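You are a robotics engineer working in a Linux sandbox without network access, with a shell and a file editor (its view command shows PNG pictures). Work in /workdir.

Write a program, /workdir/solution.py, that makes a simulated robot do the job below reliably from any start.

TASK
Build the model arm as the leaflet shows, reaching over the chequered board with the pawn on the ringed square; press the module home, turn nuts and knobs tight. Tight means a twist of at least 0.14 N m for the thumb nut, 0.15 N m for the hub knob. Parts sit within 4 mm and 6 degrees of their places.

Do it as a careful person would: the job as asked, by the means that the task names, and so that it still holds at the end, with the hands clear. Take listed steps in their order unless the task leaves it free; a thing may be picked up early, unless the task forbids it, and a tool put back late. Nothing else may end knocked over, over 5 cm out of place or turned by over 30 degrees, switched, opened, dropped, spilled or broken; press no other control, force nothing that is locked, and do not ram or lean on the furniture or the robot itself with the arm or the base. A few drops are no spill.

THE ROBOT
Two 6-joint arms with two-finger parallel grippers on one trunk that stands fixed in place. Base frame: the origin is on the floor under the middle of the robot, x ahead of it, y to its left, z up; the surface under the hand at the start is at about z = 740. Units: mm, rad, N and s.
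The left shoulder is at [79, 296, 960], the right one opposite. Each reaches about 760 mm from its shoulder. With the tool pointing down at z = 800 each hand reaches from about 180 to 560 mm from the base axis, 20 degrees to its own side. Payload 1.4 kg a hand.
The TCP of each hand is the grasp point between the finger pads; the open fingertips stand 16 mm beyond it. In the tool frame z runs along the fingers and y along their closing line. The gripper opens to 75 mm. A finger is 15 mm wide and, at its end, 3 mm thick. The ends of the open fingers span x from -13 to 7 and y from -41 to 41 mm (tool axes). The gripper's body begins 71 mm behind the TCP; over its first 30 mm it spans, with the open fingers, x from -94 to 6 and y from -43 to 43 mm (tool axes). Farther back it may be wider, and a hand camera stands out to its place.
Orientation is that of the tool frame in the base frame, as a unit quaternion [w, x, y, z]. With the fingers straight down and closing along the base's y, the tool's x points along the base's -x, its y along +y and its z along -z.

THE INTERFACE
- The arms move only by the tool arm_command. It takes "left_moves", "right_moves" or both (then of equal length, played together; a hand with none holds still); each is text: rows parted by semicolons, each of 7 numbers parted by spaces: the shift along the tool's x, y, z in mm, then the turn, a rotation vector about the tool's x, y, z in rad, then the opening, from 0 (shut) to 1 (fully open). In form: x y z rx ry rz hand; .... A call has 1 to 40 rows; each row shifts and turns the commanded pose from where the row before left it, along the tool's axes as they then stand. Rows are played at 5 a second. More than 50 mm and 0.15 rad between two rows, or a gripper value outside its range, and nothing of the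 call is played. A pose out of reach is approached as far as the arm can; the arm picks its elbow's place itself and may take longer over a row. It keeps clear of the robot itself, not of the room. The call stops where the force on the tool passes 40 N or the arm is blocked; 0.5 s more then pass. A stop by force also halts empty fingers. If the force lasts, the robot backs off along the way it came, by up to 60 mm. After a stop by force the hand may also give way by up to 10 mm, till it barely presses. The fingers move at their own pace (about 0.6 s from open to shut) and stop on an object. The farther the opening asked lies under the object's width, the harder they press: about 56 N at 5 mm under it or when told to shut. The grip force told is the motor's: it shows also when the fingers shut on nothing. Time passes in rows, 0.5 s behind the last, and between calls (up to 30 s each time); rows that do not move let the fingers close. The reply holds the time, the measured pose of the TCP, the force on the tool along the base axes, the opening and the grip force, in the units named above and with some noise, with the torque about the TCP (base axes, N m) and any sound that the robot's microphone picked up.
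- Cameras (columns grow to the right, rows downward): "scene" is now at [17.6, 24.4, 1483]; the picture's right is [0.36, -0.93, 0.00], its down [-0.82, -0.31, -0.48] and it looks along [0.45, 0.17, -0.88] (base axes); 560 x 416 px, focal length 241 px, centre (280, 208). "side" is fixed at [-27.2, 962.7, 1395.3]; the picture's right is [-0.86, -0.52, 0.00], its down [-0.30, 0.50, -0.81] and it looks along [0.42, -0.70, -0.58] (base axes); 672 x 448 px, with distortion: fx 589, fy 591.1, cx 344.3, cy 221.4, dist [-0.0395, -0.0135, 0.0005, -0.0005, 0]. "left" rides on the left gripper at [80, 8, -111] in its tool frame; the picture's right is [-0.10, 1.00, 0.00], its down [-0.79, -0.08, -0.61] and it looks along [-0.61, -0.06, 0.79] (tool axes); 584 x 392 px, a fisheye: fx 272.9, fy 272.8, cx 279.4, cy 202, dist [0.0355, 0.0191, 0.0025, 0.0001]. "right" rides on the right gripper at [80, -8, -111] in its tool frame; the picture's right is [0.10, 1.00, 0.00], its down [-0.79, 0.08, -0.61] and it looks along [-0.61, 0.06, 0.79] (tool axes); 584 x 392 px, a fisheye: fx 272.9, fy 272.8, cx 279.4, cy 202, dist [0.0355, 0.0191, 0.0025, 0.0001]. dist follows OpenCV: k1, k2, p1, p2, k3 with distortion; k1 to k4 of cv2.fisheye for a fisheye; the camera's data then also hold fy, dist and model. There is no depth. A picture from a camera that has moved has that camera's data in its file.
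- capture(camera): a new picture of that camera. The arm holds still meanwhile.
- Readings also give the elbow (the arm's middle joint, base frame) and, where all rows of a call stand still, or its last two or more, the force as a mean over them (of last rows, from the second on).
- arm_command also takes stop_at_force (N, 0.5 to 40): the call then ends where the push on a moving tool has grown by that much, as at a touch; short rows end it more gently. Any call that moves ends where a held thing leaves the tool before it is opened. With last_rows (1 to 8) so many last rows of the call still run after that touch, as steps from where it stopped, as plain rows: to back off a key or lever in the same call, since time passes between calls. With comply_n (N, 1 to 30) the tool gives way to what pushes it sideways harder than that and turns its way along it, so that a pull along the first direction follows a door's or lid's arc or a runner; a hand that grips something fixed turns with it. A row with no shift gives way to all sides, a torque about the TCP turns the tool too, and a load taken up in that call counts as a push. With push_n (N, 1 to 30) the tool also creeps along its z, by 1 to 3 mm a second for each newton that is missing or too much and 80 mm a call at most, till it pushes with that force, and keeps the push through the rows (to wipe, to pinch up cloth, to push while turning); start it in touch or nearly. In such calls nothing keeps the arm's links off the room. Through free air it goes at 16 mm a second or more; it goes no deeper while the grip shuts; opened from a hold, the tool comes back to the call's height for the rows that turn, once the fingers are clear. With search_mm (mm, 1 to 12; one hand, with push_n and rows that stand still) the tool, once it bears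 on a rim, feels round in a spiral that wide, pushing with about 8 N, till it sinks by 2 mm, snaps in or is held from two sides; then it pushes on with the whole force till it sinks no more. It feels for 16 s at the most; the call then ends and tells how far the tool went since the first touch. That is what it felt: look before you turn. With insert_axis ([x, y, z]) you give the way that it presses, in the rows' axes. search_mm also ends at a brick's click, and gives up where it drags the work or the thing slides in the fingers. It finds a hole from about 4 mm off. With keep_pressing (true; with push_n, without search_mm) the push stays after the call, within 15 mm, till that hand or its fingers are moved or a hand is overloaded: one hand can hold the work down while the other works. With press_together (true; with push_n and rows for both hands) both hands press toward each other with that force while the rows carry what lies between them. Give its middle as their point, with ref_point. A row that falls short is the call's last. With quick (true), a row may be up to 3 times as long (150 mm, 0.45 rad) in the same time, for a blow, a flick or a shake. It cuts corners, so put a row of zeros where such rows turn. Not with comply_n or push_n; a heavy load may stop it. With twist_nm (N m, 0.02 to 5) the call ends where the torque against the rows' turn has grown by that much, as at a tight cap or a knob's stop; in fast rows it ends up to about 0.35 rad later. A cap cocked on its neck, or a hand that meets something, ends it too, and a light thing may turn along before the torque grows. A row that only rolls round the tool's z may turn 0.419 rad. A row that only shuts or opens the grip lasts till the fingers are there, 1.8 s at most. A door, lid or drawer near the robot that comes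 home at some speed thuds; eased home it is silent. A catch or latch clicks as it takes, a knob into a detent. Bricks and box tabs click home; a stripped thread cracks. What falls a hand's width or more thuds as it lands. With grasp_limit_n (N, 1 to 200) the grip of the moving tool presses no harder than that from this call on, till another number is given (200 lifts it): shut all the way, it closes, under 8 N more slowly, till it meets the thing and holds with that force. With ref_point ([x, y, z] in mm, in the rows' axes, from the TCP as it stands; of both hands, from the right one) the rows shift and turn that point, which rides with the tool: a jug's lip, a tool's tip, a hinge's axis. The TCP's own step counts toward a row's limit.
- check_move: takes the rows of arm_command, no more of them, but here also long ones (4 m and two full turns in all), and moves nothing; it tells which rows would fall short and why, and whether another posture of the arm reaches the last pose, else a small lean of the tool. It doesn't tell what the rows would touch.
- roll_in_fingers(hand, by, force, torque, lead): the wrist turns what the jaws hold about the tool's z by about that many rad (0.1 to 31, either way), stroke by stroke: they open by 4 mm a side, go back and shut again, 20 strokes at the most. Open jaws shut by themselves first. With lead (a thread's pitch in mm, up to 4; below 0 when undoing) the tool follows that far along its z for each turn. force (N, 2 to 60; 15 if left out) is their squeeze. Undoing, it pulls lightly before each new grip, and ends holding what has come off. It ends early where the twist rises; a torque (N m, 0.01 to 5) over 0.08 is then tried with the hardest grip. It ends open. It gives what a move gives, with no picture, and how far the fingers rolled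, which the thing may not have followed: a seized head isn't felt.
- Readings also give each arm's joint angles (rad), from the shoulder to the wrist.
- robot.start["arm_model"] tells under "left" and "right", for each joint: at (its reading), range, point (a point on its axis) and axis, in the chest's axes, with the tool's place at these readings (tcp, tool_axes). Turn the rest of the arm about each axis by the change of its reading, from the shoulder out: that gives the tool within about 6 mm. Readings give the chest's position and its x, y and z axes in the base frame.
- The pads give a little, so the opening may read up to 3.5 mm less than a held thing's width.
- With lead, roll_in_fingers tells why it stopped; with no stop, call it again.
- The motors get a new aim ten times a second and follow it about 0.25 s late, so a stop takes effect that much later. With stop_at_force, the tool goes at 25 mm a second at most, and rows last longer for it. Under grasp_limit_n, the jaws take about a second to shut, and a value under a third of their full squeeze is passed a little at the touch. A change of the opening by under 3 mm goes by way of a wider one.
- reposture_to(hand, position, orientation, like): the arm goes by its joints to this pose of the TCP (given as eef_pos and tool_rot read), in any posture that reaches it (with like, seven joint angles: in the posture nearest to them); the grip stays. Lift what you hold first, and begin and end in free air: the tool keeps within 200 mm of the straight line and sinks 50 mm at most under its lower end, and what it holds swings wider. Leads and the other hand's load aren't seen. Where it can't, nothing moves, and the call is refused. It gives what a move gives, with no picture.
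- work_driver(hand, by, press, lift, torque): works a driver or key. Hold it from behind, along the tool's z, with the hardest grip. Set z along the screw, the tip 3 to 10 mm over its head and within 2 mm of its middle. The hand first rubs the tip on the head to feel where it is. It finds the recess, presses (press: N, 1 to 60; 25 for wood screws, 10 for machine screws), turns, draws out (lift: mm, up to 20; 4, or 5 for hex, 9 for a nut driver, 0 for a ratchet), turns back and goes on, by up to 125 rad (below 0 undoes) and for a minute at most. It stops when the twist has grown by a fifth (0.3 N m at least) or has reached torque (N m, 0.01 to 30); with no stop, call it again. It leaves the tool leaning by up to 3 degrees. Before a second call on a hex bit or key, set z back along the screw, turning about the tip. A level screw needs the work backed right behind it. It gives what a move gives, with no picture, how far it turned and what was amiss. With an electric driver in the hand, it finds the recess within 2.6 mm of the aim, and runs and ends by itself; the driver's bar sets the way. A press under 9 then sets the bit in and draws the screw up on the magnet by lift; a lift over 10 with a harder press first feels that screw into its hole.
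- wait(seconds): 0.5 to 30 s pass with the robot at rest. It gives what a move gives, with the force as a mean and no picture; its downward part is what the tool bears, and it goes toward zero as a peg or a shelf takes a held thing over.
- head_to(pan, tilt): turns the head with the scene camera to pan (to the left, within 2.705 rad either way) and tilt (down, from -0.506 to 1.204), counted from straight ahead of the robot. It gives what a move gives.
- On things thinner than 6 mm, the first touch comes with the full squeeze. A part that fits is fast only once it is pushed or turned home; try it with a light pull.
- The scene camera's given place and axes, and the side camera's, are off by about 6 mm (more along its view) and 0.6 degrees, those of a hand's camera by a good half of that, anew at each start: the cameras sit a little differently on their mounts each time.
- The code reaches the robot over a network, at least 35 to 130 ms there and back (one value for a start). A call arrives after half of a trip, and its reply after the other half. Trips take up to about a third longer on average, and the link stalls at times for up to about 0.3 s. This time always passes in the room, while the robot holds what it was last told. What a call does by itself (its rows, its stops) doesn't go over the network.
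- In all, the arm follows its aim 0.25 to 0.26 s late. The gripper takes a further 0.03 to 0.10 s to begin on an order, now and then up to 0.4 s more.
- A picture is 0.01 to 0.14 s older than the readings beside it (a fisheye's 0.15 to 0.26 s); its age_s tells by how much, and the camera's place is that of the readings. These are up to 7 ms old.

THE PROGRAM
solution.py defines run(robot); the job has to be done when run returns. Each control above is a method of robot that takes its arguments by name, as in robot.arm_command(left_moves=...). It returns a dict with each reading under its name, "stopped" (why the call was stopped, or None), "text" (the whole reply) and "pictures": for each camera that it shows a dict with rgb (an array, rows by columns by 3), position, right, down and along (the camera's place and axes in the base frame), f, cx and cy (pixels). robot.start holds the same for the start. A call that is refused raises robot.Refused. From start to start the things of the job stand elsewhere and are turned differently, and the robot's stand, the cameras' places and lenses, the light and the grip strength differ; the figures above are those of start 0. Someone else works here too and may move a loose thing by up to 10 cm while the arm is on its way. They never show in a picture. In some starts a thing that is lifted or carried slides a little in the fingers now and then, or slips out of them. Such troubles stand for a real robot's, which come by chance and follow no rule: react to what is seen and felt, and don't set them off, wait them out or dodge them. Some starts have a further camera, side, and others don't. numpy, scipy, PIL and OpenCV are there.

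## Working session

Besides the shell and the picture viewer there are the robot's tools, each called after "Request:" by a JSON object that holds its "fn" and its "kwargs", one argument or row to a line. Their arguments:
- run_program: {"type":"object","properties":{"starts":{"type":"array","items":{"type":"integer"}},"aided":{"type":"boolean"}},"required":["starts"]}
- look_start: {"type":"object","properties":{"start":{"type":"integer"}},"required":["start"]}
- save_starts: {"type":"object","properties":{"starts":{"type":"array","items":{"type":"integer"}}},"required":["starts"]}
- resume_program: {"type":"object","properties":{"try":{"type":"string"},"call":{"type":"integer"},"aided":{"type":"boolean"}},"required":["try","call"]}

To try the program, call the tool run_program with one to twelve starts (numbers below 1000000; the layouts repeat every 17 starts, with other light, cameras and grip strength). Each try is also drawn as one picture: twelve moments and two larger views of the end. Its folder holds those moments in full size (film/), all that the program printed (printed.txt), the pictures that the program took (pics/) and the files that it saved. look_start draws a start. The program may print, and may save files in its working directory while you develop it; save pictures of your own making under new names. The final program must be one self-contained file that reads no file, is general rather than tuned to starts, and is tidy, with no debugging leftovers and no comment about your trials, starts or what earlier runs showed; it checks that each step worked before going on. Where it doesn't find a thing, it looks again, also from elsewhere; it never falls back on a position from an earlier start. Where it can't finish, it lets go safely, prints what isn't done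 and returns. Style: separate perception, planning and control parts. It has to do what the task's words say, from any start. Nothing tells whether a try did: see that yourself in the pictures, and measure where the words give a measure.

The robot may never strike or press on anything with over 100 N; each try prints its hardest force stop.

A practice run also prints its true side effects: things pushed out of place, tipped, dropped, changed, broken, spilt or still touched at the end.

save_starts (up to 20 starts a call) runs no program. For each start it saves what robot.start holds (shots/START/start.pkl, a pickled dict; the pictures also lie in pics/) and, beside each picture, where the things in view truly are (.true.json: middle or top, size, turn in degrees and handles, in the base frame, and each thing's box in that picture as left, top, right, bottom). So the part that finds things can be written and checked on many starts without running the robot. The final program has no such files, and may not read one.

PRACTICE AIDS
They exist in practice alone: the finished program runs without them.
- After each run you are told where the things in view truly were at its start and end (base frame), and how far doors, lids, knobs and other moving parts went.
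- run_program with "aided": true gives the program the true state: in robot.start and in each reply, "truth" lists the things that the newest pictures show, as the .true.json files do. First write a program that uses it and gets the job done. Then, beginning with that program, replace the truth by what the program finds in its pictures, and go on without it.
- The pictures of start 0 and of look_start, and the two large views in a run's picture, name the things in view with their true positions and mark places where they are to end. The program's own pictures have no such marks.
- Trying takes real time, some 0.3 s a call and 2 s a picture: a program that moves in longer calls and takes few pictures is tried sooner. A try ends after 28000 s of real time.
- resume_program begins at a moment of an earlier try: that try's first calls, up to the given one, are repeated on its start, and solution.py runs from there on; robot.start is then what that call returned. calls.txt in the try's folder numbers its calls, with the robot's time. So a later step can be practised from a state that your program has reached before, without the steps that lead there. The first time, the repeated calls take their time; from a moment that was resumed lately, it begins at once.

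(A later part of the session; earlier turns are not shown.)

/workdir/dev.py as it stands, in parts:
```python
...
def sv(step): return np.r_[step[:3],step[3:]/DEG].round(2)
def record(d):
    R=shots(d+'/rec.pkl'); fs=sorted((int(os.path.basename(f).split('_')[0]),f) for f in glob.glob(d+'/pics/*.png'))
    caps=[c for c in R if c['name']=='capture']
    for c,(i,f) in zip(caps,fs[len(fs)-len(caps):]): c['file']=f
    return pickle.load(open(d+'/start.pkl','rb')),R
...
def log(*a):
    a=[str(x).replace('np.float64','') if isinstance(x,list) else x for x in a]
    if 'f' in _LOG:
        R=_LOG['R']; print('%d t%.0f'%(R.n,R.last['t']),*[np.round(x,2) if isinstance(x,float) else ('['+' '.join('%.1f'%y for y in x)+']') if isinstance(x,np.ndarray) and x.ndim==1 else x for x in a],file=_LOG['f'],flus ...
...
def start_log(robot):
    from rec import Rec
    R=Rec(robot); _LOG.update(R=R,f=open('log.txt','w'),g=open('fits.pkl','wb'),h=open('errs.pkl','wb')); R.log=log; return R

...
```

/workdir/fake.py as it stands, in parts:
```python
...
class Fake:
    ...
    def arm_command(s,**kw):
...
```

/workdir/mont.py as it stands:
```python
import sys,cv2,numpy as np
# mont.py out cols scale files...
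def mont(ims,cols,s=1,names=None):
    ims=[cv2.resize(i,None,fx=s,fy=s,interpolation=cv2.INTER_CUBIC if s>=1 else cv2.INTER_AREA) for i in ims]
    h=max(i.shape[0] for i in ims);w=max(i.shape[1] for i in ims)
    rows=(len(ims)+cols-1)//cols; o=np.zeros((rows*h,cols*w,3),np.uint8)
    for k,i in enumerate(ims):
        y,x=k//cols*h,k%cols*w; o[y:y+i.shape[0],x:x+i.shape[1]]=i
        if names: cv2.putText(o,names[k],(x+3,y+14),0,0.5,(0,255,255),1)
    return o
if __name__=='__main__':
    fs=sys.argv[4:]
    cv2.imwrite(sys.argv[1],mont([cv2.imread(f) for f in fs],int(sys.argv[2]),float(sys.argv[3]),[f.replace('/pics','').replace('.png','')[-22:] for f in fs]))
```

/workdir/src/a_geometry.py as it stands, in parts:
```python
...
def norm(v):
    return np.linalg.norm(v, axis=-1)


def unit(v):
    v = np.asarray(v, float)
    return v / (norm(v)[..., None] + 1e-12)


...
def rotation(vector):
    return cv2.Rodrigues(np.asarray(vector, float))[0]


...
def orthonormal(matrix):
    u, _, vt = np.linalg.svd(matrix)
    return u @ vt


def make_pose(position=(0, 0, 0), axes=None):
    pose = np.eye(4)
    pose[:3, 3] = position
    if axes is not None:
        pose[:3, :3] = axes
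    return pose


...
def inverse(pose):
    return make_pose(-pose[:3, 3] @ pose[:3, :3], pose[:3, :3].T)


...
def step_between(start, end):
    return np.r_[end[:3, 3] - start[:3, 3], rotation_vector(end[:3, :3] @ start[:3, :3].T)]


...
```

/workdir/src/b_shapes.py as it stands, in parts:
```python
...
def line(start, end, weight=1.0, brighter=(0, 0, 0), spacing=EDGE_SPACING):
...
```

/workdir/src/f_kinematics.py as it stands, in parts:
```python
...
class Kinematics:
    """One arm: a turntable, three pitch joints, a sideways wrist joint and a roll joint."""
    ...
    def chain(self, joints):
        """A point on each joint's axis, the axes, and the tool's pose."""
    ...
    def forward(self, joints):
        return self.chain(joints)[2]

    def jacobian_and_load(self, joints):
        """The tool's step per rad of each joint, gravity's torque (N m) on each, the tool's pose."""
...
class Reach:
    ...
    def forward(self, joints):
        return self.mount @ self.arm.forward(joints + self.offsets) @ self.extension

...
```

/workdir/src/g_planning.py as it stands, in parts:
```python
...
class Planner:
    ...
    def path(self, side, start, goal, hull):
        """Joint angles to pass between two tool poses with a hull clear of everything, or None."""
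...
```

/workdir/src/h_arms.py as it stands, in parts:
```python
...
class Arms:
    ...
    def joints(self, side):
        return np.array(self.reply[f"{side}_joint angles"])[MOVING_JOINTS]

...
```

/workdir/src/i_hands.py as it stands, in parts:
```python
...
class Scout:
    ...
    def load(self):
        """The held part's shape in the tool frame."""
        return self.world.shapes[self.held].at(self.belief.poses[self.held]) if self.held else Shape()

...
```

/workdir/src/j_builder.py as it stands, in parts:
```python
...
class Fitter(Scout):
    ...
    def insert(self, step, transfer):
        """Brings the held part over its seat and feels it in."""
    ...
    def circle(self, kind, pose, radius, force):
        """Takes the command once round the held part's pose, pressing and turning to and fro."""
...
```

```bash
cd /workdir; cat > t40.py <<'E'
from dev import *
def calls(run):
    start,RR=record('runs/'+run); K={s:Kinematics(start['arm_model'][s],make_pose(start['chest position'],orthonormal(np.transpose(start['chest axes'])))) for s in SIDES}
    J=lambda r,s:np.array(r[s+'_joint angles'])[MOVING_JOINTS]
    rd=lambda r,s:make_pose(r[s+'_eef_pos'],K[s].forward(J(r,s))[:3,:3])
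    C={s:rd(start,s) for s in SIDES}; last=start; out=[]
    tags={}
    for l in open('runs/%s/log.txt'%run):
        w=l.split()
        if len(w)>2 and w[0].isdigit(): tags.setdefault(int(w[0]),w[2]+(w[3] if w[2]=='feel' else ''))
    for c in RR:
        if c['name']!='arm_command': continue
        r=c['reply']
        for s in SIDES:
            if s+'_moves' not in c['kw']: continue
            P=[C[s]]
            for row in c['kw'][s+'_moves'].split(';'):
                x=np.array(row.split(),float); P.append(P[-1]@make_pose(x[:3],rotation(x[3:6])))
            C[s]=P[-1]; bad=bool(r['stopped'] or 'approached as far' in r['text'])
            if bad: C[s]=rd(r,s)
            out.append(dict(n=c['n'],s=s,Q=K[s].joints(np.array(P)),q0=K[s].joints(rd(last,s)),q=K[s].joints(rd(r,s)),j=J(r,s),tag=tags.get(c['n'],''),bad=bad,F=np.r_[r[s+'_force'],r[s+'_torque']],JL=K[s].jacobian_and_load(J(r,s))[:2],P=P,R=rd(r,s),t=r['t']))
        last=r
    return out
if __name__=='__main__':
    D={n:calls('014_start%d'%n) for n in (1,3,6,7,11)}; pickle.dump(D,open('v/calls.pkl','wb'))
E
python t40.py; cat > t41.py <<'E'
from dev import *
D=pickle.load(open('v/calls.pkl','rb'))
ims=[]
for n in (1,6):
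    C=[c for c in D[n] if c['s']=='left' and not c['bad'] and c['tag'] in('line','back','','descend') and np.isfinite(c['Q']).all() and np.abs(c['Q'][-1]-c['Q'][0]).max()>1e-4]
    row=[]
    for j in range(6):
        im=np.full((300,300,3),255,np.uint8); cv2.line(im,(150,0),(150,300),(200,)*3); cv2.line(im,(0,150),(300,150),(200,)*3)
        for c in C:
            d=c['Q'][-1,j]-c['Q'][max(0,len(c['Q'])-6),j]; e=c['Q'][-1,j]-c['q'][j]
            cv2.circle(im,(int(150+145*np.tanh(d/0.08)),int(150-e/0.04*150)),1,{'line':(0,0,255),'back':(0,160,0),'descend':(255,0,0)}.get(c['tag'],(0,0,0)),-1)
        row.append(im)
    ims.append(np.hstack(row))
cv2.imwrite('v/a.png',np.vstack(ims))
E
python t41.py
```

```text
(no output)
```

View /workdir/v/a.png

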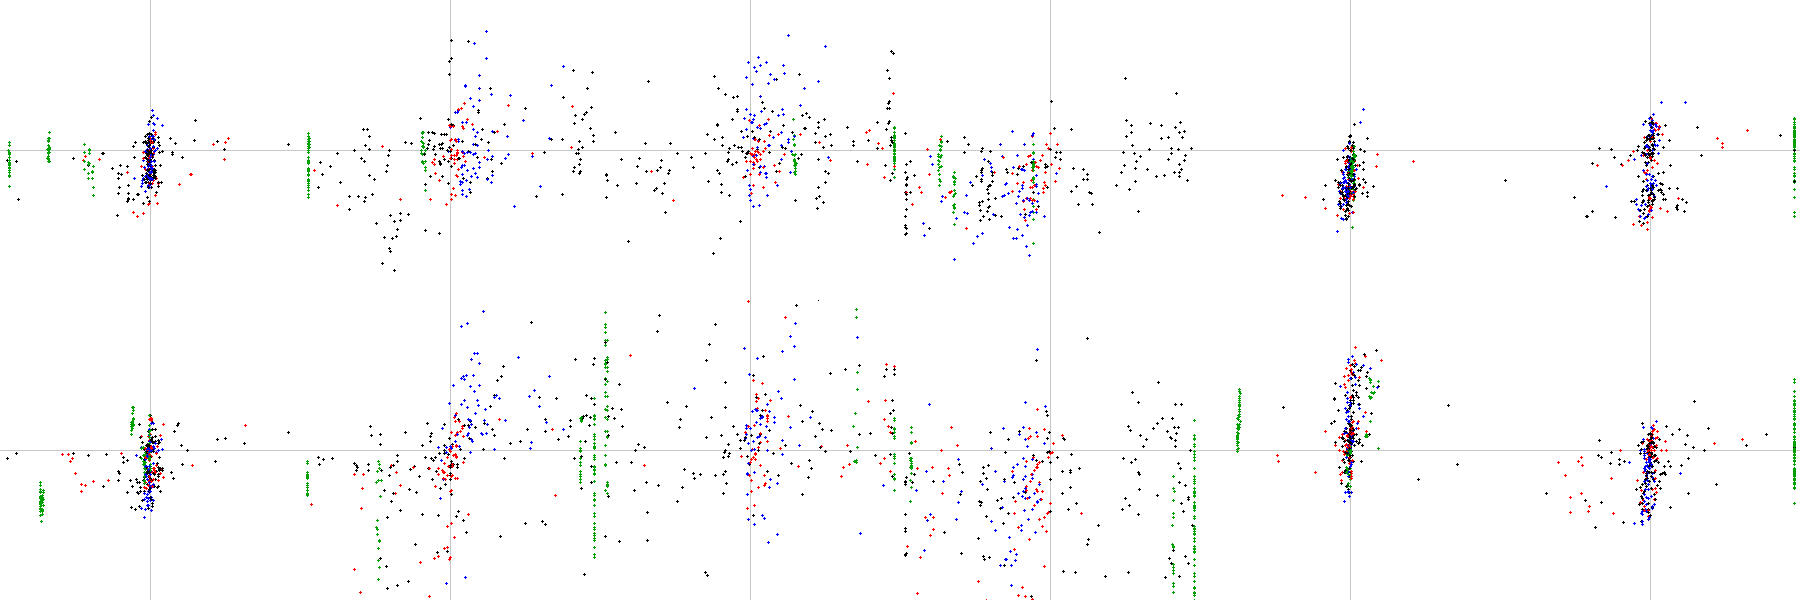

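```bash
cd /workdir; cat > t41.py <<'E'
from dev import *
D=pickle.load(open('v/calls.pkl','rb'))
C=[c for c in D[6] if c['s']=='left' and np.isfinite(c['Q']).all()][:440]
ims=[]
for j in range(6):
    im=np.full((170,1780,3),255,np.uint8); cv2.line(im,(0,85),(1800,85),(200,)*3); cv2.line(im,(0,0),(1800,0),(0,)*3); P=[];T=[]
    for i,c in enumerate(C):
        e=c['Q'][-1,j]-c['q'][j]; J=c['JL'][0]; tau=-(J.T@(c['F']*[1e-3,1e-3,1e-3,1,1,1]))[j]/JOINT_STIFFNESS[j]
        P.append((4*i,85-e/0.035*85)); T.append((4*i,85-(e-tau)/0.035*85))
        if c['bad']: cv2.line(im,(4*i,0),(4*i,170),(0,200,0))
        if j==0 and i%25==0: cv2.putText(im,str(c['n']),(4*i,12),0,.4,(0,0,0))
    cv2.polylines(im,[np.int32(P)],False,(255,0,0)); cv2.polylines(im,[np.int32(T)],False,(0,0,255)); ims.append(im)
cv2.imwrite('v/a.png',np.vstack(ims))
E
python t41.py
```

```text
(no output)
```

View /workdir/v/a.png

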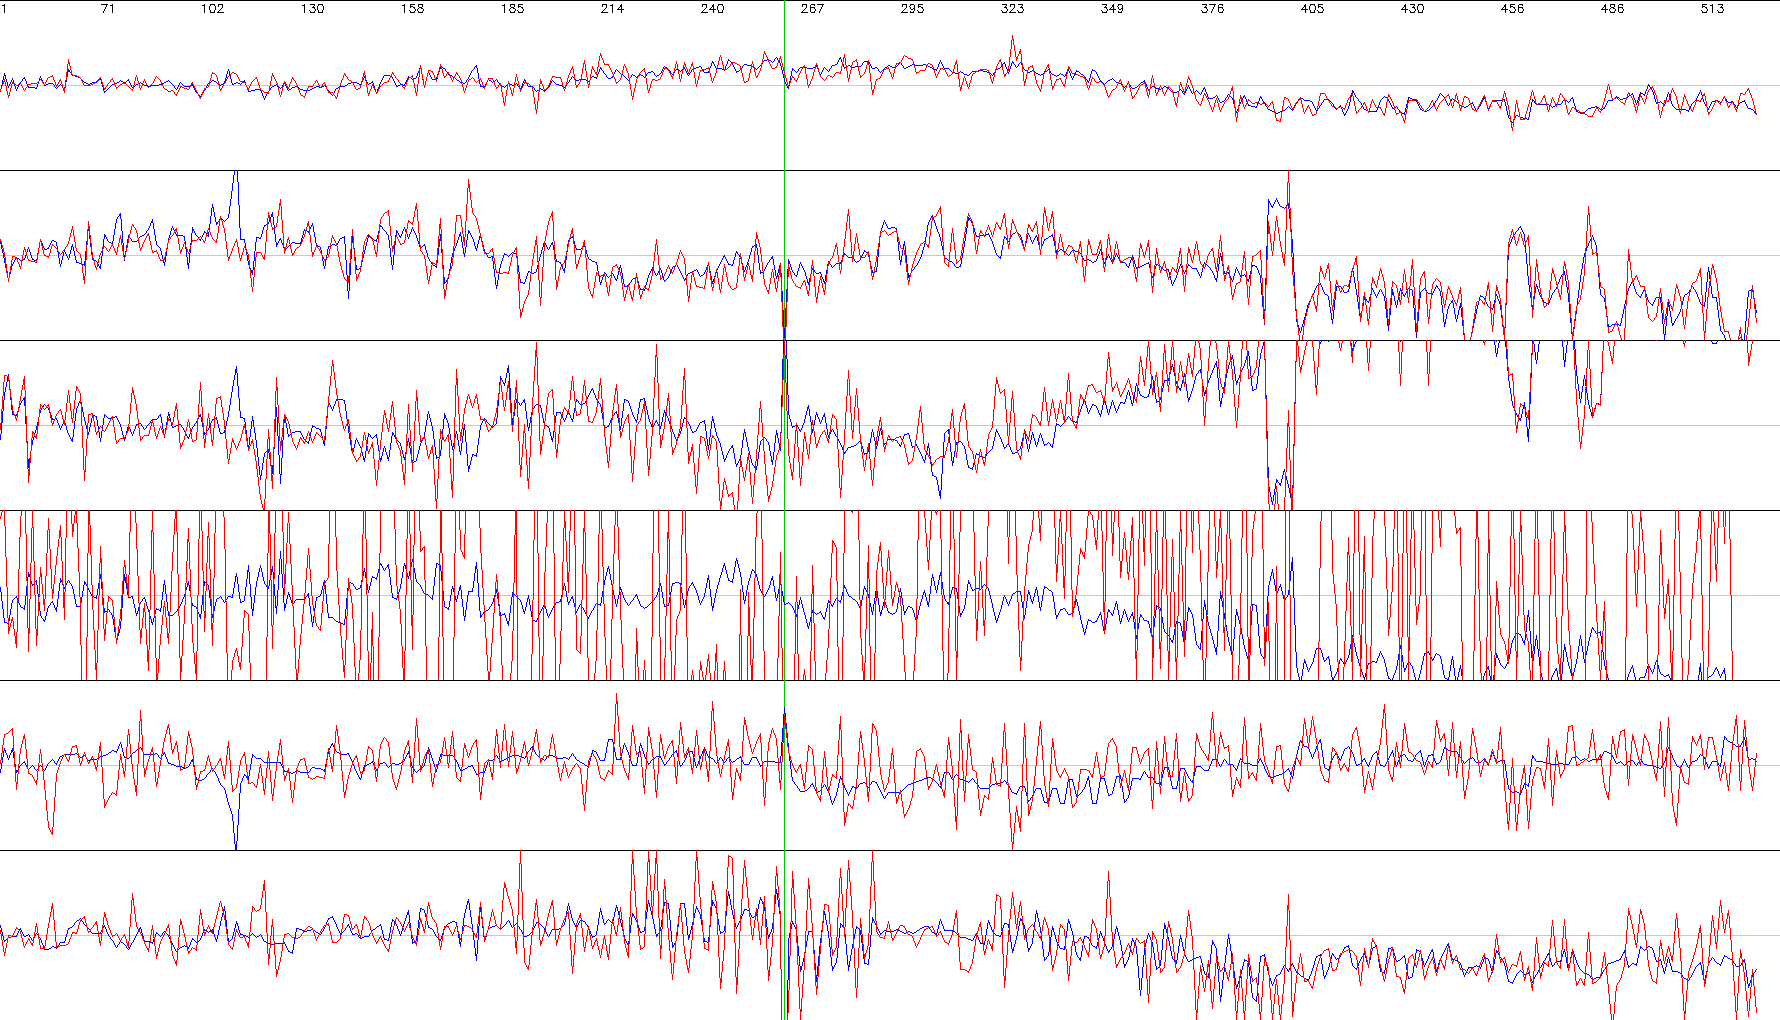

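```bash
cd /workdir; cat > t42.py <<'E'
from dev import *
D=pickle.load(open('v/calls.pkl','rb'))
X=[]
for n in D:
  for s in SIDES:
    C=[c for c in D[n] if c['s']==s]
    for a,b in zip(C,C[1:]):
        if a['bad'] or b['bad'] or any(c['tag'].startswith(('feel','press','turned','shut','set','descend')) or abs(c['F'][2])>3 for c in (a,b)): continue
        P=b['P']; mv=[step_between(p,q) for p,q in zip(P,P[1:])]; rows=sum(norm(m)>1e-5 for m in mv); dist=sum(norm(m[:3]) for m in mv); ang=sum(norm(m[3:]) for m in mv)
        pred=a['R']@inverse(P[0])@P[-1]; e=step_between(pred,b['R']); out=unit((b['R'][:3,3]-[79,296*(1 if s=='left' else -1),0])*(1,1,0)); A=np.array([out,np.cross(UP,out),UP])
        X.append(np.r_[rows,dist,ang,A@e[:3],A@e[3:]/DEG])
X=np.array(X); rs=lambda v:1.48*np.median(np.abs(v-np.median(v,0)),0)
for r0,r1 in ((0,0),(1,2),(3,5),(6,9),(10,15),(16,40)):
    for d0,d1 in ((0,3),(3,8),(8,30),(30,100),(100,3000)):
        m=(X[:,0]>=r0)&(X[:,0]<=r1)&(X[:,1]>=d0)&(X[:,1]<d1)
        if m.sum()>8: print(r0,r1,d0,d1,m.sum(),'ang %.2f'%X[m,2].mean(),rs(X[m,3:]),np.median(X[m,3:],0))
E
python t42.py; python - <<'E'
import sys; sys.path.insert(0,'/workdir')
from dev import *
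s,R=record('/workdir/runs/014_start6'); c=R[405]; print(c['kw']); print(c['reply']['text']); print(c['reply'].keys())
E
```

```text
0 0 0 3 500 ang 0.00 [0.86 0.68 0.59 0.14 0.28 0.2 ] [-0.21 -0.06 -0.1  -0.    0.06  0.15]
1 2 0 3 166 ang 0.00 [0.9  0.45 0.92 0.08 0.24 0.11] [-0.04  0.07  0.23 -0.01 -0.04 -0.01]
1 2 3 8 78 ang 0.01 [0.69 0.57 1.23 0.11 0.29 0.15] [-0.04 -0.07  0.18 -0.01 -0.01 -0.05]
1 2 8 30 170 ang 0.01 [1.2  0.97 2.4  0.19 0.35 0.23] [-0.71 -0.19 -1.48  0.    0.18 -0.03]
3 5 8 30 30 ang 0.04 [1.41 0.82 3.83 0.25 0.44 0.15] [-0.    0.22  0.53  0.03 -0.    0.05]
3 5 30 100 77 ang 0.02 [1.43 0.93 2.66 0.17 0.48 0.21] [-0.83  0.16 -3.91 -0.01  0.31  0.06]
3 5 100 3000 29 ang 0.26 [1.56 2.06 2.11 0.12 0.23 0.2 ] [ 0.57 -0.39  0.1   0.01  0.02 -0.02]
6 9 0 3 57 ang 1.05 [1.87 1.33 1.35 0.22 0.36 0.26] [-0.1  -0.97 -1.17  0.04  0.21 -0.83]
6 9 3 8 85 ang 1.46 [1.07 1.02 1.34 0.19 0.43 0.3 ] [ 0.67 -0.02  1.19  0.09 -0.19 -0.56]
6 9 30 100 26 ang 0.01 [1.22 0.59 1.52 0.28 0.39 0.15] [-0.31  0.2  -3.8  -0.05  0.27  0.04]
6 9 100 3000 41 ang 0.46 [1.66 1.16 2.21 0.21 0.21 0.34] [ 0.04 -0.07  0.5  -0.01 -0.04  0.08]
10 15 3 8 64 ang 2.49 [0.77 1.02 1.13 0.33 0.33 0.22] [-0.31 -0.13  0.02 -0.21 -0.   -0.48]
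10 15 8 30 64 ang 2.07 [1.08 1.16 1.   0.26 0.26 0.36] [ 0.2  -0.91  0.82 -0.05 -0.25 -0.67]
10 15 100 3000 99 ang 0.39 [1.08 1.51 2.27 0.15 0.3  0.21] [ 0.14  0.2   0.38 -0.01 -0.08  0.01]
16 40 3 8 29 ang 3.49 [0.85 1.11 1.66 0.31 0.18 0.2 ] [ 0.37 -0.46 -0.8   0.06  0.02 -0.47]
16 40 8 30 117 ang 3.59 [0.97 1.44 1.41 0.36 0.36 0.25] [-0.13  0.01  0.49 -0.09  0.01 -0.38]
16 40 100 3000 237 ang 1.52 [1.73 1.91 2.9  0.35 0.44 0.3 ] [ 0.73 -0.13  3.57 -0.01 -0.27 -0.01]
{'left_moves': '0.41143 -0.03097 1.80476 -0.00215 -0.00178 0.00157 0.00000; 0.41460 -0.03550 1.80395 -0.00215 -0.00178 0.00157 0.00000'}
t: 879.7
left_eef_pos: [484.4, 217.3, 850.4]
left_tool_rot: [0.027, 0.06, 0.998, -0.016]
left_force: [1.8, 0.6, -0.1]
left_torque: [-0.03, 0.04, 0.02]
left_gripper_width: 32.4
left_grip_force: 60.1
left_joint angles: [0.176, 0.827, 0.0, 1.166, 1.089, 1.545, 0.056]
left_elbow: [271.2, 262.0, 1139.1]
right_eef_pos: [298.6, -466.4, 938.1]
right_tool_rot: [-0.091, 0.301, 0.949, -0.003]
right_force: [0.0, -0.4, -0.5]
right_torque: [0.01, -0.01, 0.03]
right_gripper_width: 21.6
right_grip_force: 0.1
right_joint angles: [-0.583, 0.412, 0.0, 1.536, 1.367, 1.625, 0.035]
right_elbow: [164.9, -368.9, 1202.1]
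left joints allow a turn about the tool's z of: [2.094, -2.094]
chest position: [0.1, -0.1, 959.9]
chest axes: [[1.0, 0.0, 0.0], [0.0, 1.0, 0.0], [0.0, 0.0, 1.0]]
head pan, tilt: [0.101, 0.949]
dict_keys(['stopped', 'text', 't', 'left_eef_pos', 'left_tool_rot', 'left_force', 'left_torque', 'left_gripper_width', 'left_grip_force', 'left_joint angles', 'left_elbow', 'right_eef_pos', 'right_tool_rot', 'right_force', 'right_torque', 'right_gripper_width', 'right_grip_force', 'right_joint angles', 'right_elbow', "left joints allow a turn about the tool's z of", 'chest position', 'chest axes', 'head pan, tilt', 'truth', 'pictures'])
```

```bash
cd /workdir; cat > t43.py <<'E'
from dev import *
D=pickle.load(open('v/calls.pkl','rb'))
C=[c for c in D[6] if 403<=c['n']<=416]; o=C[3]['R'][:3,3]
for c in C: print(c['n'],c['tag'],len(c['P'])-1,'cmd',c['P'][-1][:3,3]-o,'read',c['R'][:3,3]-o,'lag',sv(step_between(c['R'],c['P'][-1])).round(1),c['F'][:3])
for n in D:
    C=[c for c in D[n] if c['s']=='left']; e=np.array([(c['Q'][-1]-c['q'])[[0,4]] for c in C]); bad=np.cumsum([c['bad'] for c in C])
    print(n,[np.round(1e3*1.48*np.nanmedian(np.abs(e[k:]-e[:-k])[bad[k:]==bad[:-k]],0),1) for k in (1,4,16,64)])
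E
python t43.py
```

```text
403  22 cmd [ 9.21  2.41 24.2 ] read [ 9.4 -2.3 22.6] lag [-0.2  4.7  1.6  0.1 -1.  -0.4] [ 0.4 -0.1 -0.5]
405 line 2 cmd [-0.84  5.2   9.57] read [0.  0.3 8.6] lag [-0.8  4.9  1.   0.4 -1.3 -0.6] [ 8.  -1.7  0.2]
406 line 2 cmd [-1.41  5.12  5.91] read [-1.3  0.2  3.7] lag [-0.1  4.9  2.2  0.3 -1.1 -0.6] [ 1.8  0.6 -0.1]
407 feelr0.0 2 cmd [-1.04  5.09 -1.47] read [0. 0. 0.] lag [-1.   5.1 -1.5  0.4 -0.8 -0.7] [0.6 0.2 0. ]
408 feelr1.5 7 cmd [-0.5   6.22 -2.08] read [ 0.6  1.7 -0.4] lag [-1.1  4.5 -1.7  0.1 -0.6 -0.4] [ 0.5  1.  -0.3]
409 feelr2.5 7 cmd [ 0.84  5.06 -2.08] read [ 4.1 -1.9  1.7] lag [-3.3  7.  -3.8  0.5  0.1  0.2] [ 7.2 -1.1  0.3]
410 feelr3.5 7 cmd [ 1.08  3.25 -0.17] read [ 3.1 -2.9  3.1] lag [-2.   6.2 -3.3  0.6 -0.1  0.1] [-2.3 -0.4 -0.8]
411 feelr4.5 7 cmd [-0.86  1.29  1.01] read [ 3.  -2.8  5.1] lag [-3.9  4.1 -4.1  0.   0.1 -0.7] [-5.6  0.4  0.2]
412 feelr5.5 9 cmd [-4.2   1.89  3.28] read [-2.8 -1.3  4.6] lag [-1.4  3.2 -1.3 -0.2 -0.4 -0.4] [-6.1  1.1 -1.1]
413 feelr6.5 9 cmd [-7.95  4.33  2.56] read [-7.7  0.2  1.7] lag [-0.2  4.1  0.9 -0.  -1.2  0. ] [-1.9  0.7 -0.5]
414 feelr0.0 5 cmd [-1.3   6.47 -3.51] read [0.4 0.4 1. ] lag [-1.7  6.1 -4.5  0.3 -0.3  0. ] [-1.1  0.2 -0.2]
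415 feelr1.5 7 cmd [-0.66  7.57 -1.02] read [2.3 2.7 3.1] lag [-3.   4.9 -4.1  0.1  0.  -0. ] [ 2.5 -0.4 -0.3]
416 feelr2.5 7 cmd [0.81 6.51 1.26] read [ 3.6 -0.7  5.4] lag [-2.8  7.2 -4.1  0.4 -0.1  0.4] [-0.4 -0.3 -0.5]
1 [array([2.1, 3. ]), array([2.9, 3.4]), array([3.2, 4.2]), array([4.5, 4.7])]
3 [array([2.2, 3.3]), array([2.8, 4.2]), array([3.2, 5.3]), array([4.5, 6.9])]
6 [array([2.1, 3. ]), array([2.7, 3.8]), array([3.5, 4.9]), array([5.7, 7.6])]
7 [array([2.3, 3. ]), array([2.3, 3.7]), array([2.5, 4.5]), array([3.7, 5.9])]
11 [array([2.5, 3. ]), array([4.2, 5.7]), array([5.6, 8.6]), array([ 9.9, 17.6])]
```

```bash
cd /workdir; cat > t44.py <<'E'
from dev import *
D=pickle.load(open('v/calls.pkl','rb'))
rs=lambda v:1.48*np.nanmedian(np.abs(v),0)
def states(C,d,soft):
    b=np.zeros_like(d); o=[]
    for c in C:
        for dq in np.nan_to_num(np.diff(c['Q'],axis=0)):
            if soft: s=np.sign(dq); b=b+(s*d-b)*(1-np.exp(-np.abs(dq)/(soft*d+1e-9)))
            else: b=np.clip(b+dq,-d,d)
        o.append(b)
    return np.array(o)
ds=np.r_[0,0.5,1,1.5,2,2.5,3,4,5,6,7,8,10,12]*1e-3
for n in D:
    C=[c for c in D[n] if c['s']=='left']; lag=np.array([c['Q'][-1]-c['q'] for c in C])
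    ok=np.array([not c['bad'] and c['tag'] in('line','descend') and abs(c['F'][2])<2.5 or c['tag']=='' and len(c['P'])>8 for c in C]); m=ok[1:]&ok[:-1]&np.array([len(c['P'])<8 for c in C[1:]])
    for soft in (0,):
        B=states(C,np.outer(ds,np.ones(6)),soft); r=np.diff(lag[:,None]-B,axis=0)[m]; S=np.sqrt(np.nanmean(r.clip(-.012,.012)**2,0))
        print(n,m.sum(),soft,'d',ds[S.argmin(0)]*1e3,'before',S[0]*1e3,'after',S.min(0)*1e3)
E
python t44.py
```

```text
1 106 0 d [1.  8.  4.  6.  2.  1.5] before [2.2  4.08 5.2  5.43 2.98 3.44] after [2.   3.29 5.13 5.28 2.87 3.31]
3 121 0 d [1.5 7.  1.  0.  2.  2. ] before [2.21 4.53 6.22 5.63 2.78 2.9 ] after [1.99 4.11 6.19 5.63 2.5  2.54]
6 120 0 d [1. 7. 2. 6. 2. 2.] before [2.04 4.4  6.35 5.76 2.47 3.11] after [1.89 3.84 6.24 5.58 2.19 2.89]
7 80 0 d [0.5 7.  1.5 6.  2.5 2. ] before [1.82 5.47 6.98 6.48 2.53 3.3 ] after [1.75 4.73 6.82 6.32 2.21 3.06]
11 57 0 d [5.  6.  6.  1.5 7.  5. ] before [3.2  4.04 5.97 5.82 3.75 3.76] after [2.79 3.8  5.78 5.72 3.6  3.1 ]
```

```bash
cd /workdir; cat > t45.py <<'E'
from dev import *
D=pickle.load(open('v/calls.pkl','rb'))
st=pickle.load(open('runs/014_start6/start.pkl','rb')); K={s:Kinematics(st['arm_model'][s],make_pose(st['chest position'])) for s in SIDES}
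print(K['left'].shoulder,K['left'].lengths,K['left'].wrist)
for n in D:
    X=[]
    for c in D[n]:
        if c['bad'] or not(c['tag'] in('line','back') or c['tag']=='' and len(c['P'])>8): continue
        pts,ax,T=K[c['s']].chain(c['j']); out=unit((pts[3]-pts[0])*(1,1,0)); F=c['F'][:3]
        lag=step_between(c['R'],c['P'][-1])
        X.append([F[2],F@out]+[F@out*(p-pts[1])[2]/((p-pts[1])@out) for p in (pts[3],pts[4],T[:3,3])]+[c['tag']=='line',c['n']])
    X=np.array(X); rs=lambda v:(1.48*np.median(np.abs(v-np.median(v)))).round(2)
    print(n,len(X),'sd Fz',X[:,0].std().round(2),'Fr',X[:,1].std().round(2),[(X[:,0]-X[:,k]).std().round(2) for k in (2,3,4)],[rs(X[:,0]-X[:,k]) for k in (2,3,4)],end=' ')
    A=np.c_[X[:,[1,4]],np.ones(len(X))]; w=np.linalg.lstsq(A,X[:,0],rcond=None)[0]; print(w,rs(X[:,0]-A@w),rs(X[:,0]))
E
python t45.py | sed 's/np.float64//g'
```

```text
[ 20.  959.9] [264.03 252.2   74.06] [ -43.98    0.05 -166.22]
1 213 sd Fz 0.86 Fr 2.82 [(1.32), (0.89), (1.12)] [(1.37), (0.89), (1.09)] [0.35 1.18 0.09] 0.7 0.89
3 278 sd Fz 0.92 Fr 3.93 [(1.17), (0.79), (1.5)] [(1.05), (0.72), (1.25)] [ 0.31  0.92 -0.01] 0.67 0.74
6 248 sd Fz 0.85 Fr 4.44 [(1.33), (0.78), (1.5)] [(1.42), (0.79), (1.47)] [ 0.28  0.94 -0.21] 0.69 0.89
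7 241 sd Fz 1.03 Fr 4.72 [(1.18), (0.73), (1.71)] [(1.3), (0.66), (1.74)] [ 0.35  1.08 -0.23] 0.59 0.89
11 213 sd Fz 1.99 Fr 3.78 [(2.19), (2.01), (2.24)] [(1.37), (0.99), (1.15)] [0.28 1.02 0.85] 1.0 1.04
```

```bash
cd /workdir; grep -h "out of reach, app" runs/014_start*/log.txt | cut -c1-260 | sed 's/hand out of reach, approached as far as the arm can//' | head -12; grep -h "TEXT" runs/014_start*/log.txt | grep -o "heard[^|]*" | sort | uniq -c
cat > solution.py <<'E'
import sys; sys.path.insert(0,'/workdir')
from dev import *
def run(robot):
    R=start_log(robot); O=31/75
    def go(rows,**k):
        t=R.last['t']; r=R.arm_command(left_moves=';'.join('0 0 0 0 0 %f %f'%x for x in rows),**k)
        log(k,'dt',r['t']-t,'roll',r['left_joint angles'][6],'w',r['left_gripper_width'],r['left_grip_force'],'T',r['left_torque'][2],[(t['centre'][:2],t['yaw']) for t in r['truth'] if 'cheq' in t['name']]); return r
    q0=R.start['left_joint angles'][6]
    def back():
        a=abs(R.last['left_joint angles'][6]-q0); n=int(a/.4)+1; go([(0,O)]+[(-a/n,O)]*n)
    for i in range(8):
        go([(0,0)],grasp_limit_n=15); r=go([(.4,0)]*6,twist_nm=.08); back()
        if r['stopped'] and i>2: break
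    for T in (.1,.15,.2,.2,.25,.3,.4,.5,.7):
        go([(0,0)],grasp_limit_n=200); go([(.03,0)]*25,twist_nm=T); go([(0,0)]*4); back()
E
```

```text
35 t67   TEXT left : row 29 (row 29: the arm would meet the robot's body; short by 4.0 mm and 0.0 rad)
60 t113   TEXT left : row 21 (row 21: the arm would meet the robot's body; short by 6.0 mm and 0.0 rad)
2369 t3391   TEXT left : row 1 (row 1: joint 4 at its end (1 is at the shoulder); short by 9.0 mm and 0.07 rad)
791 t1537   TEXT left : row 6 (row 6: joint 4 at its end (1 is at the shoulder); short by 8.0 mm and 0.0 rad)
45 t77   TEXT right : row 2 (row 2: the arm can't take that pose from this posture; short by 4.0 mm and 0.07 rad)
978 t1917   TEXT left : row 1 (row 1: the arm can't take that pose from this posture; short by 0.0 mm and 0.052 rad)
     12 heard: snap
```

Request:
{"fn": "resume_program", "kwargs": {
  "try": "014_start1",
  "call": 263,
  "aided": true
}}

```text
start 1: the program ran to its end; ended at 549 s after 51 calls; force stops 0; side effects: arm strap is still touched; picture: runs/015_start1/film.png
truly, at the start (base frame, mm): chequered baseboard middle [462.0, 173.0, 777.0], turned -1.0 degrees; model pawn middle [448.0, -69.0, 752.0], turned -38.0 degrees; driver board middle [259.0, 347.0, 748.0], turned -138.0 degrees; battery pack middle [247.0, 120.0, 749.0], turned -30.0 degrees; shoulder servo middle [556.0, 351.0, 776.0], turned 100.0 degrees; clamp bar middle [409.0, 396.0, 743.0], turned 28.0 degrees; servo horn middle [342.0, 365.0, 748.0], turned 80.0 degrees; upper arm middle [313.0, 566.0, 763.0], turned 158.0 degrees; counterweight middle [588.0, -334.0, 747.0], turned 36.0 degrees; counterweight middle [297.0, -9.0, 747.0], turned 131.0 degrees; elbow servo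 middle [298.0, -75.0, 776.0], turned 106.0 degrees; servo horn middle [297.0, -213.0, 748.0], turned 49.0 degrees; forearm middle [324.0, -293.0, 749.0], turned -172.0 degrees; finger servo middle [301.0, 38.0, 758.0], turned -167.0 degrees; model gripper middle [436.0, -171.0, 799.0], turned -91.0 degrees; push rod middle [601.0, -59.0, 743.0], turned -111.0 degrees
truly, at the end (base frame, mm): chequered baseboard middle [465.0, 169.0, 777.0], turned -1.0 degrees; model pawn middle [506.0, 132.0, 772.0], turned -97.0 degrees; driver board middle [354.0, 117.0, 773.0], turned -1.0 degrees; battery pack middle [422.0, 125.0, 769.0], turned 179.0 degrees; shoulder servo middle [365.0, 217.0, 796.0], turned -1.0 degrees; clamp bar middle [376.0, 216.0, 799.0], turned -1.0 degrees; servo horn middle [342.0, 365.0, 748.0], turned 80.0 degrees; upper arm middle [313.0, 566.0, 763.0], turned 158.0 degrees; counterweight middle [588.0, -334.0, 747.0], turned 36.0 degrees; counterweight middle [297.0, -9.0, 747.0], turned 131.0 degrees; elbow servo middle [298.0, -75.0, 776.0], turned 106.0 degrees; servo horn middle [297.0, -213.0, 748.0], turned 49.0 degrees; forearm middle [324.0, -293.0, 749.0], turned -172.0 degrees; finger servo middle [301.0, 38.0, 758.0], turned -167.0 degrees; model gripper middle [436.0, -171.0, 799.0], turned -91.0 degrees; push rod middle [601.0, -59.0, 743.0], turned -111.0 degrees
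```

```bash
cd /workdir; cut -d' ' -f3- runs/015_start1/log.txt | sed "s/{'grasp_limit_n': /g/; s/{'twist_nm': /tw/; s/; the commanded pose is now the measured one//" | cut -c1-150
```

```text
g15} dt 1.6 roll 1.89 w 20.1 13.2 T -0.06 [([462.0, 173.0], -1.0)]
tw0.08} dt 2.2 roll -0.33 w 20.1 13.7 T 0.09 [([462.0, 173.0], -1.0)]
{} dt 2.2 roll 1.7 w 31.2 0.0 T -0.06 [([462.0, 173.0], -1.0)]
g15} dt 1.5 roll 1.69 w 20.9 9.1 T 0.03 [([462.0, 173.0], -1.0)]
tw0.08} dt 2.6 roll -0.49 w 20.1 12.0 T 0.06 [([462.0, 173.0], -1.0)]
{} dt 2.2 roll 1.67 w 31.2 0.0 T -0.04 [([462.0, 173.0], -1.0)]
g15} dt 1.6 roll 1.68 w 20.1 14.9 T 0.01 [([462.0, 173.0], -1.0)]
tw0.08} dt 2.6 roll -0.51 w 20.1 15.0 T 0.07 [([462.0, 173.0], -1.0)]
{} dt 2.1 roll 1.66 w 31.2 0.2 T -0.07 [([462.0, 173.0], -1.0)]
g15} dt 1.6 roll 1.67 w 20.1 14.8 T 0.04 [([462.0, 173.0], -1.0)]
tw0.08} dt 2.6 roll -0.51 w 20.1 15.7 T 0.03 [([462.0, 173.0], -1.0)]
{} dt 2.2 roll 1.67 w 31.2 0.0 T -0.04 [([462.0, 173.0], -1.0)]
g15} dt 1.7 roll 1.67 w 20.1 14.7 T -0.01 [([462.0, 173.0], -1.0)]
  TEXT stopped in row 4 (left hand): the torque grew by the amount asked
tw0.08} dt 1.8 roll 0.58 w 20.1 15.3 T -0.13 [([462.0, 173.0], -1.0)]
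{} dt 1.8 roll 1.84 w 31.2 0.1 T -0.06 [([462.0, 173.0], -1.0)]
g200} dt 1.0 roll 1.84 w 20.5 53.3 T 0.04 [([462.0, 173.0], -1.0)]
  TEXT stopped in row 6 (left hand): the torque grew by the amount asked
tw0.1} dt 2.9 roll 1.71 w 20.5 52.9 T 0.03 [([462.0, 173.0], -1.0)]
{} dt 1.3 roll 1.71 w 20.5 53.5 T 0.0 [([462.0, 173.0], -1.0)]
{} dt 1.2 roll 1.89 w 30.4 0.1 T -0.07 [([462.0, 173.0], -1.0)]
g200} dt 1.0 roll 1.89 w 19.8 53.6 T 0.09 [([462.0, 173.0], -1.0)]
  TEXT stopped in row 7 (left hand): the torque grew by the amount asked
tw0.15} dt 3.1 roll 1.76 w 19.8 53.1 T 0.01 [([462.0, 173.0], -1.0)]
{} dt 1.4 roll 1.76 w 19.8 53.1 T 0.01 [([462.0, 173.0], -1.0)]
{} dt 1.1 roll 1.9 w 30.8 0.1 T 0.01 [([462.0, 173.0], -1.0)]
g200} dt 1.0 roll 1.9 w 19.8 53.0 T 0.01 [([461.0, 173.0], -1.0)]
  TEXT stopped in row 7 (left hand): the torque grew by the amount asked
tw0.2} dt 3.0 roll 1.77 w 19.4 53.1 T 0.01 [([461.0, 173.0], -1.0)]
{} dt 1.4 roll 1.77 w 19.4 53.0 T -0.01 [([461.0, 173.0], -1.0)]
{} dt 1.2 roll 1.89 w 31.2 0.0 T 0.03 [([461.0, 173.0], -1.0)]
g200} dt 0.9 roll 1.89 w 19.8 52.8 T -0.04 [([461.0, 173.0], -1.0)]
  TEXT stopped in row 6 (left hand): the torque grew by the amount asked
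tw0.2} dt 3.0 roll 1.75 w 19.4 52.5 T -0.01 [([461.0, 173.0], -1.0)]
{} dt 1.4 roll 1.75 w 19.4 53.2 T 0.02 [([461.0, 173.0], -1.0)]
{} dt 1.1 roll 1.9 w 31.2 0.3 T -0.05 [([461.0, 173.0], -1.0)]
g200} dt 1.0 roll 1.89 w 0.0 37.7 T -0.03 [([463.0, 170.0], 0.0)]
tw0.25} dt 5.6 roll 1.15 w 0.0 38.0 T 0.01 [([463.0, 170.0], 0.0)]
{} dt 1.4 roll 1.15 w 0.0 37.8 T 0.0 [([463.0, 170.0], 0.0)]
{} dt 1.4 roll 1.88 w 31.2 0.0 T -0.03 [([463.0, 170.0], 0.0)]
g200} dt 0.9 roll 1.88 w 0.0 40.7 T 0.0 [([463.0, 170.0], -1.0)]
tw0.3} dt 5.6 roll 1.13 w 0.0 41.1 T 0.0 [([463.0, 170.0], -1.0)]
{} dt 1.4 roll 1.14 w 0.0 40.7 T 0.03 [([463.0, 170.0], -1.0)]
{} dt 1.4 roll 1.88 w 31.2 0.0 T -0.05 [([463.0, 170.0], -1.0)]
g200} dt 1.0 roll 1.88 w 0.0 40.7 T -0.01 [([464.0, 169.0], -1.0)]
tw0.4} dt 5.6 roll 1.14 w 0.0 40.9 T 0.04 [([464.0, 169.0], -1.0)]
{} dt 1.3 roll 1.14 w 0.0 40.9 T 0.0 [([464.0, 169.0], -1.0)]
{} dt 1.4 roll 1.87 w 31.2 0.1 T -0.03 [([464.0, 169.0], -1.0)]
g200} dt 1.1 roll 1.88 w 0.0 40.5 T 0.05 [([464.0, 169.0], -1.0)]
tw0.5} dt 5.6 roll 1.14 w 0.0 40.4 T 0.01 [([464.0, 169.0], -1.0)]
{} dt 1.3 roll 1.14 w 0.0 40.5 T 0.0 [([464.0, 169.0], -1.0)]
{} dt 1.4 roll 1.87 w 31.2 0.3 T -0.03 [([464.0, 169.0], -1.0)]
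g200} dt 1.0 roll 1.87 w 0.0 40.9 T 0.01 [([465.0, 169.0], -1.0)]
tw0.7} dt 5.6 roll 1.13 w 0.0 40.7 T 0.02 [([465.0, 169.0], -1.0)]
{} dt 1.4 roll 1.13 w 0.0 41.0 T 0.02 [([465.0, 169.0], -1.0)]
{} dt 1.4 roll 1.88 w 31.2 0.0 T -0.02 [([465.0, 169.0], -1.0)]
```

```bash
cd /workdir; python - <<'E'
from dev import *
s,R=record('runs/015_start1'); o=np.array(s['left_eef_pos'])
print([ (c['n'],*np.round(np.array(c['reply']['left_eef_pos'])-o).astype(int).tolist()) for c in R[:33]]); print(R[13]['reply']['text'][:200]); 
E
cat > solution.py <<'E'
import sys; sys.path.insert(0,'/workdir')
from dev import *
def run(robot):
    R=start_log(robot); O=31/75; o=np.array(R.start['left_eef_pos'])
    def go(rows,q=0,**k):
        t=R.last['t']; r=R.arm_command(left_moves=';'.join('0 0 0 0 0 %f %f'%x for x in rows),**k)
        if q: log('%.3f'%r['left_joint angles'][6],r['left_gripper_width'],'T',r['left_torque'][2],r['left_eef_pos']-o,[(t['yaw']) for t in r['truth'] if 'cheq' in t['name']])
        return r
    q0=R.start['left_joint angles'][6]
    def back():
        a=abs(R.last['left_joint angles'][6]-q0); n=int(a/.4)+1; go([(0,O)]); go([(-a/n,O)]*n)
    for i in range(8):
        go([(0,0)],grasp_limit_n=15); r=go([(.4,0)]*6,1,twist_nm=.08); back()
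        if r['stopped'] and i>2: break
    go([(0,0)],1,grasp_limit_n=200)
    for i in range(26):
        r=go([(.015 if i<14 else .04,0)],1)
E
```

```text
[(1, 0, 0, 0), (2, 2, 0, -2), (3, 0, 0, 0), (4, 0, 0, 0), (5, 0, 2, -2), (6, 1, 0, 0), (7, 1, 0, 0), (8, 0, 1, -2), (9, 0, 0, 0), (10, 0, 0, 1), (11, 1, 0, -2), (12, 0, -1, 0), (13, 1, 0, 0), (14, -1, 0, -2), (15, -3, 0, -2), (16, 0, 1, -3), (17, 0, 1, -3), (18, 0, 1, -3), (19, -1, 0, -4), (20, -1, 1, -4), (21, 0, 1, -4), (22, -1, 1, -4), (23, -1, 2, -6), (24, -1, 2, -6), (25, 0, 2, -6), (26, -1, 2, -6), (27, -1, 2, -7), (28, -1, 1, -6), (29, -1, 2, -7), (30, -1, 2, -7), (31, -1, 2, -8), (32, -13, 11, -10), (33, -4, 13, -9)]
t: 474.4
left_eef_pos: [372.4, 253.0, 825.5]
left_tool_rot: [0.009, -0.255, 0.967, -0.013]
left_force: [1.4, -0.1, -0.2]
left_torque: [-0.06, 0.0, -0.13]
left_gripper_width: 20.1
left_grip_force: 15.3
```

Request:
{"fn": "resume_program", "kwargs": {
  "try": "014_start1",
  "call": 263,
  "aided": true
}}

```text
start 1: the program ran to its end; ended at 501 s after 47 calls; force stops 0; side effects: arm nut0 is still touched; picture: runs/016_start1/film.png
truly, at the start (base frame, mm): chequered baseboard middle [462.0, 173.0, 777.0], turned -1.0 degrees; model pawn middle [448.0, -69.0, 752.0], turned -38.0 degrees; driver board middle [259.0, 347.0, 748.0], turned -138.0 degrees; battery pack middle [247.0, 120.0, 749.0], turned -30.0 degrees; shoulder servo middle [556.0, 351.0, 776.0], turned 100.0 degrees; clamp bar middle [409.0, 396.0, 743.0], turned 28.0 degrees; servo horn middle [342.0, 365.0, 748.0], turned 80.0 degrees; upper arm middle [313.0, 566.0, 763.0], turned 158.0 degrees; counterweight middle [588.0, -334.0, 747.0], turned 36.0 degrees; counterweight middle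 [297.0, -9.0, 747.0], turned 131.0 degrees; elbow servo middle [298.0, -75.0, 776.0], turned 106.0 degrees; servo horn middle [297.0, -213.0, 748.0], turned 49.0 degrees; forearm middle [324.0, -293.0, 749.0], turned -172.0 degrees; finger servo middle [301.0, 38.0, 758.0], turned -167.0 degrees; model gripper middle [436.0, -171.0, 799.0], turned -91.0 degrees; push rod middle [601.0, -59.0, 743.0], turned -111.0 degrees
truly, at the end (base frame, mm): chequered baseboard middle [462.0, 173.0, 777.0], turned -1.0 degrees; model pawn middle [503.0, 135.0, 772.0], turned -98.0 degrees; driver board middle [350.0, 123.0, 773.0], turned -1.0 degrees; battery pack middle [419.0, 129.0, 769.0], turned 179.0 degrees; shoulder servo middle [363.0, 222.0, 796.0], turned -1.0 degrees; clamp bar middle [373.0, 222.0, 799.0], turned -2.0 degrees; servo horn middle [342.0, 365.0, 748.0], turned 80.0 degrees; upper arm middle [313.0, 566.0, 763.0], turned 158.0 degrees; counterweight middle [588.0, -334.0, 747.0], turned 36.0 degrees; counterweight middle [297.0, -9.0, 747.0], turned 131.0 degrees; elbow servo middle [298.0, -75.0, 776.0], turned 106.0 degrees; servo horn middle [297.0, -213.0, 748.0], turned 49.0 degrees; forearm middle [324.0, -293.0, 749.0], turned -172.0 degrees; finger servo middle [301.0, 38.0, 758.0], turned -167.0 degrees; model gripper middle [436.0, -171.0, 799.0], turned -91.0 degrees; push rod middle [601.0, -59.0, 743.0], turned -111.0 degrees
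```

```bash
cd /workdir; cut -d' ' -f3- runs/016_start1/log.txt | cut -c1-150
```

```text
-0.325 20.1 T 0.07 [0.4 0.1 -2.1] [-1.0]
-0.496 20.5 T 0.07 [1.1 -0.1 -1.7] [-1.0]
-0.515 20.1 T 0.05 [0.9 0.5 -1.5] [-1.0]
-0.506 20.1 T 0.04 [0.3 0.2 -2.5] [-1.0]
  TEXT stopped in row 4 (left hand): the torque grew by the amount asked; the commanded pose is now the measured one
0.586 20.1 T -0.08 [-0.4 0.5 -1.0] [-1.0]
1.838 20.5 T 0.0 [0.3 0.3 -2.0] [-1.0]
1.836 20.5 T 0.02 [0.3 0.2 -2.1] [-1.0]
1.831 20.5 T 0.06 [0.1 0.5 -2.0] [-1.0]
1.813 20.5 T 0.13 [-0.2 0.7 -2.2] [-1.0]
1.805 20.5 T 0.11 [0.3 0.6 -1.9] [-1.0]
1.780 20.5 T 0.07 [0.0 0.0 -2.3] [-1.0]
1.766 20.5 T 0.06 [0.1 0.2 -2.0] [-1.0]
1.749 20.5 T 0.12 [-0.1 0.7 -2.3] [-1.0]
1.737 20.5 T 0.11 [0.2 0.7 -2.0] [-1.0]
1.719 20.5 T 0.16 [-0.1 0.8 -2.3] [-1.0]
1.700 20.5 T 0.12 [-0.4 1.0 -2.3] [-1.0]
1.684 20.5 T 0.22 [-0.4 1.3 -2.6] [-1.0]
1.672 20.5 T 0.22 [-0.5 1.4 -2.6] [-1.0]
1.663 20.5 T 0.11 [-0.1 0.8 -2.4] [-1.0]
1.651 20.5 T 0.23 [-0.6 0.3 -2.6] [-1.0]
1.611 20.5 T 0.14 [-0.2 0.9 -2.4] [-1.0]
1.569 20.5 T 0.16 [-0.5 0.7 -2.6] [-1.0]
1.538 20.5 T 0.14 [-0.2 0.9 -2.5] [-1.0]
1.496 20.5 T 0.16 [-0.6 0.7 -2.5] [-1.0]
1.456 20.5 T 0.23 [-0.4 0.8 -2.7] [-1.0]
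1.421 20.5 T 0.19 [0.1 0.9 -2.6] [-1.0]
1.375 20.5 T 0.33 [-1.0 1.4 -2.9] [-1.0]
1.335 20.5 T 0.26 [-1.0 0.7 -2.7] [-1.0]
1.306 20.5 T 0.26 [-0.5 0.8 -2.8] [-1.0]
1.267 20.5 T 0.23 [-0.6 0.6 -2.8] [-1.0]
1.232 20.5 T 0.21 [-0.1 0.7 -2.7] [-1.0]
1.196 20.5 T 0.23 [-0.3 0.7 -2.8] [-1.0]
```

```bash
cd /workdir; python - <<'E'
s=open('solution.py').read()
s=s[:s.index("    go([(0,0)],1,grasp_limit_n=200)")]+'''    for k in range(3):
        go([(0,0)],1,grasp_limit_n=200)
        for i in range(10): r=go([(.1,0)]*2,1)
        back()
'''
open('solution.py','w').write(s)
E
```

```text
(no output)
```

Request:
{"fn": "resume_program", "kwargs": {
  "try": "014_start1",
  "call": 263,
  "aided": true
}}

```text
start 1: the program ran to its end; ended at 521 s after 59 calls; force stops 0; side effects: none; picture: runs/017_start1/film.png
truly, at the start (base frame, mm): chequered baseboard middle [462.0, 173.0, 777.0], turned -1.0 degrees; model pawn middle [448.0, -69.0, 752.0], turned -38.0 degrees; driver board middle [259.0, 347.0, 748.0], turned -138.0 degrees; battery pack middle [247.0, 120.0, 749.0], turned -30.0 degrees; shoulder servo middle [556.0, 351.0, 776.0], turned 100.0 degrees; clamp bar middle [409.0, 396.0, 743.0], turned 28.0 degrees; servo horn middle [342.0, 365.0, 748.0], turned 80.0 degrees; upper arm middle [313.0, 566.0, 763.0], turned 158.0 degrees; counterweight middle [588.0, -334.0, 747.0], turned 36.0 degrees; counterweight middle [297.0, -9.0, 747.0], turned 131.0 degrees; elbow servo middle [298.0, -75.0, 776.0], turned 106.0 degrees; servo horn middle [297.0, -213.0, 748.0], turned 49.0 degrees; forearm middle [324.0, -293.0, 749.0], turned -172.0 degrees; finger servo middle [301.0, 38.0, 758.0], turned -167.0 degrees; model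 gripper middle [436.0, -171.0, 799.0], turned -91.0 degrees; push rod middle [601.0, -59.0, 743.0], turned -111.0 degrees
truly, at the end (base frame, mm): chequered baseboard middle [462.0, 173.0, 777.0], turned -1.0 degrees; model pawn middle [503.0, 135.0, 772.0], turned -98.0 degrees; driver board middle [350.0, 123.0, 773.0], turned -1.0 degrees; battery pack middle [419.0, 129.0, 769.0], turned 179.0 degrees; shoulder servo middle [362.0, 223.0, 796.0], turned -2.0 degrees; clamp bar middle [372.0, 222.0, 799.0], turned -2.0 degrees; servo horn middle [342.0, 365.0, 748.0], turned 80.0 degrees; upper arm middle [313.0, 566.0, 763.0], turned 158.0 degrees; counterweight middle [588.0, -334.0, 747.0], turned 36.0 degrees; counterweight middle [297.0, -9.0, 747.0], turned 131.0 degrees; elbow servo middle [298.0, -75.0, 776.0], turned 106.0 degrees; servo horn middle [297.0, -213.0, 748.0], turned 49.0 degrees; forearm middle [324.0, -293.0, 749.0], turned -172.0 degrees; finger servo middle [301.0, 38.0, 758.0], turned -167.0 degrees; model gripper middle [436.0, -171.0, 799.0], turned -91.0 degrees; push rod middle [601.0, -59.0, 743.0], turned -111.0 degrees
```

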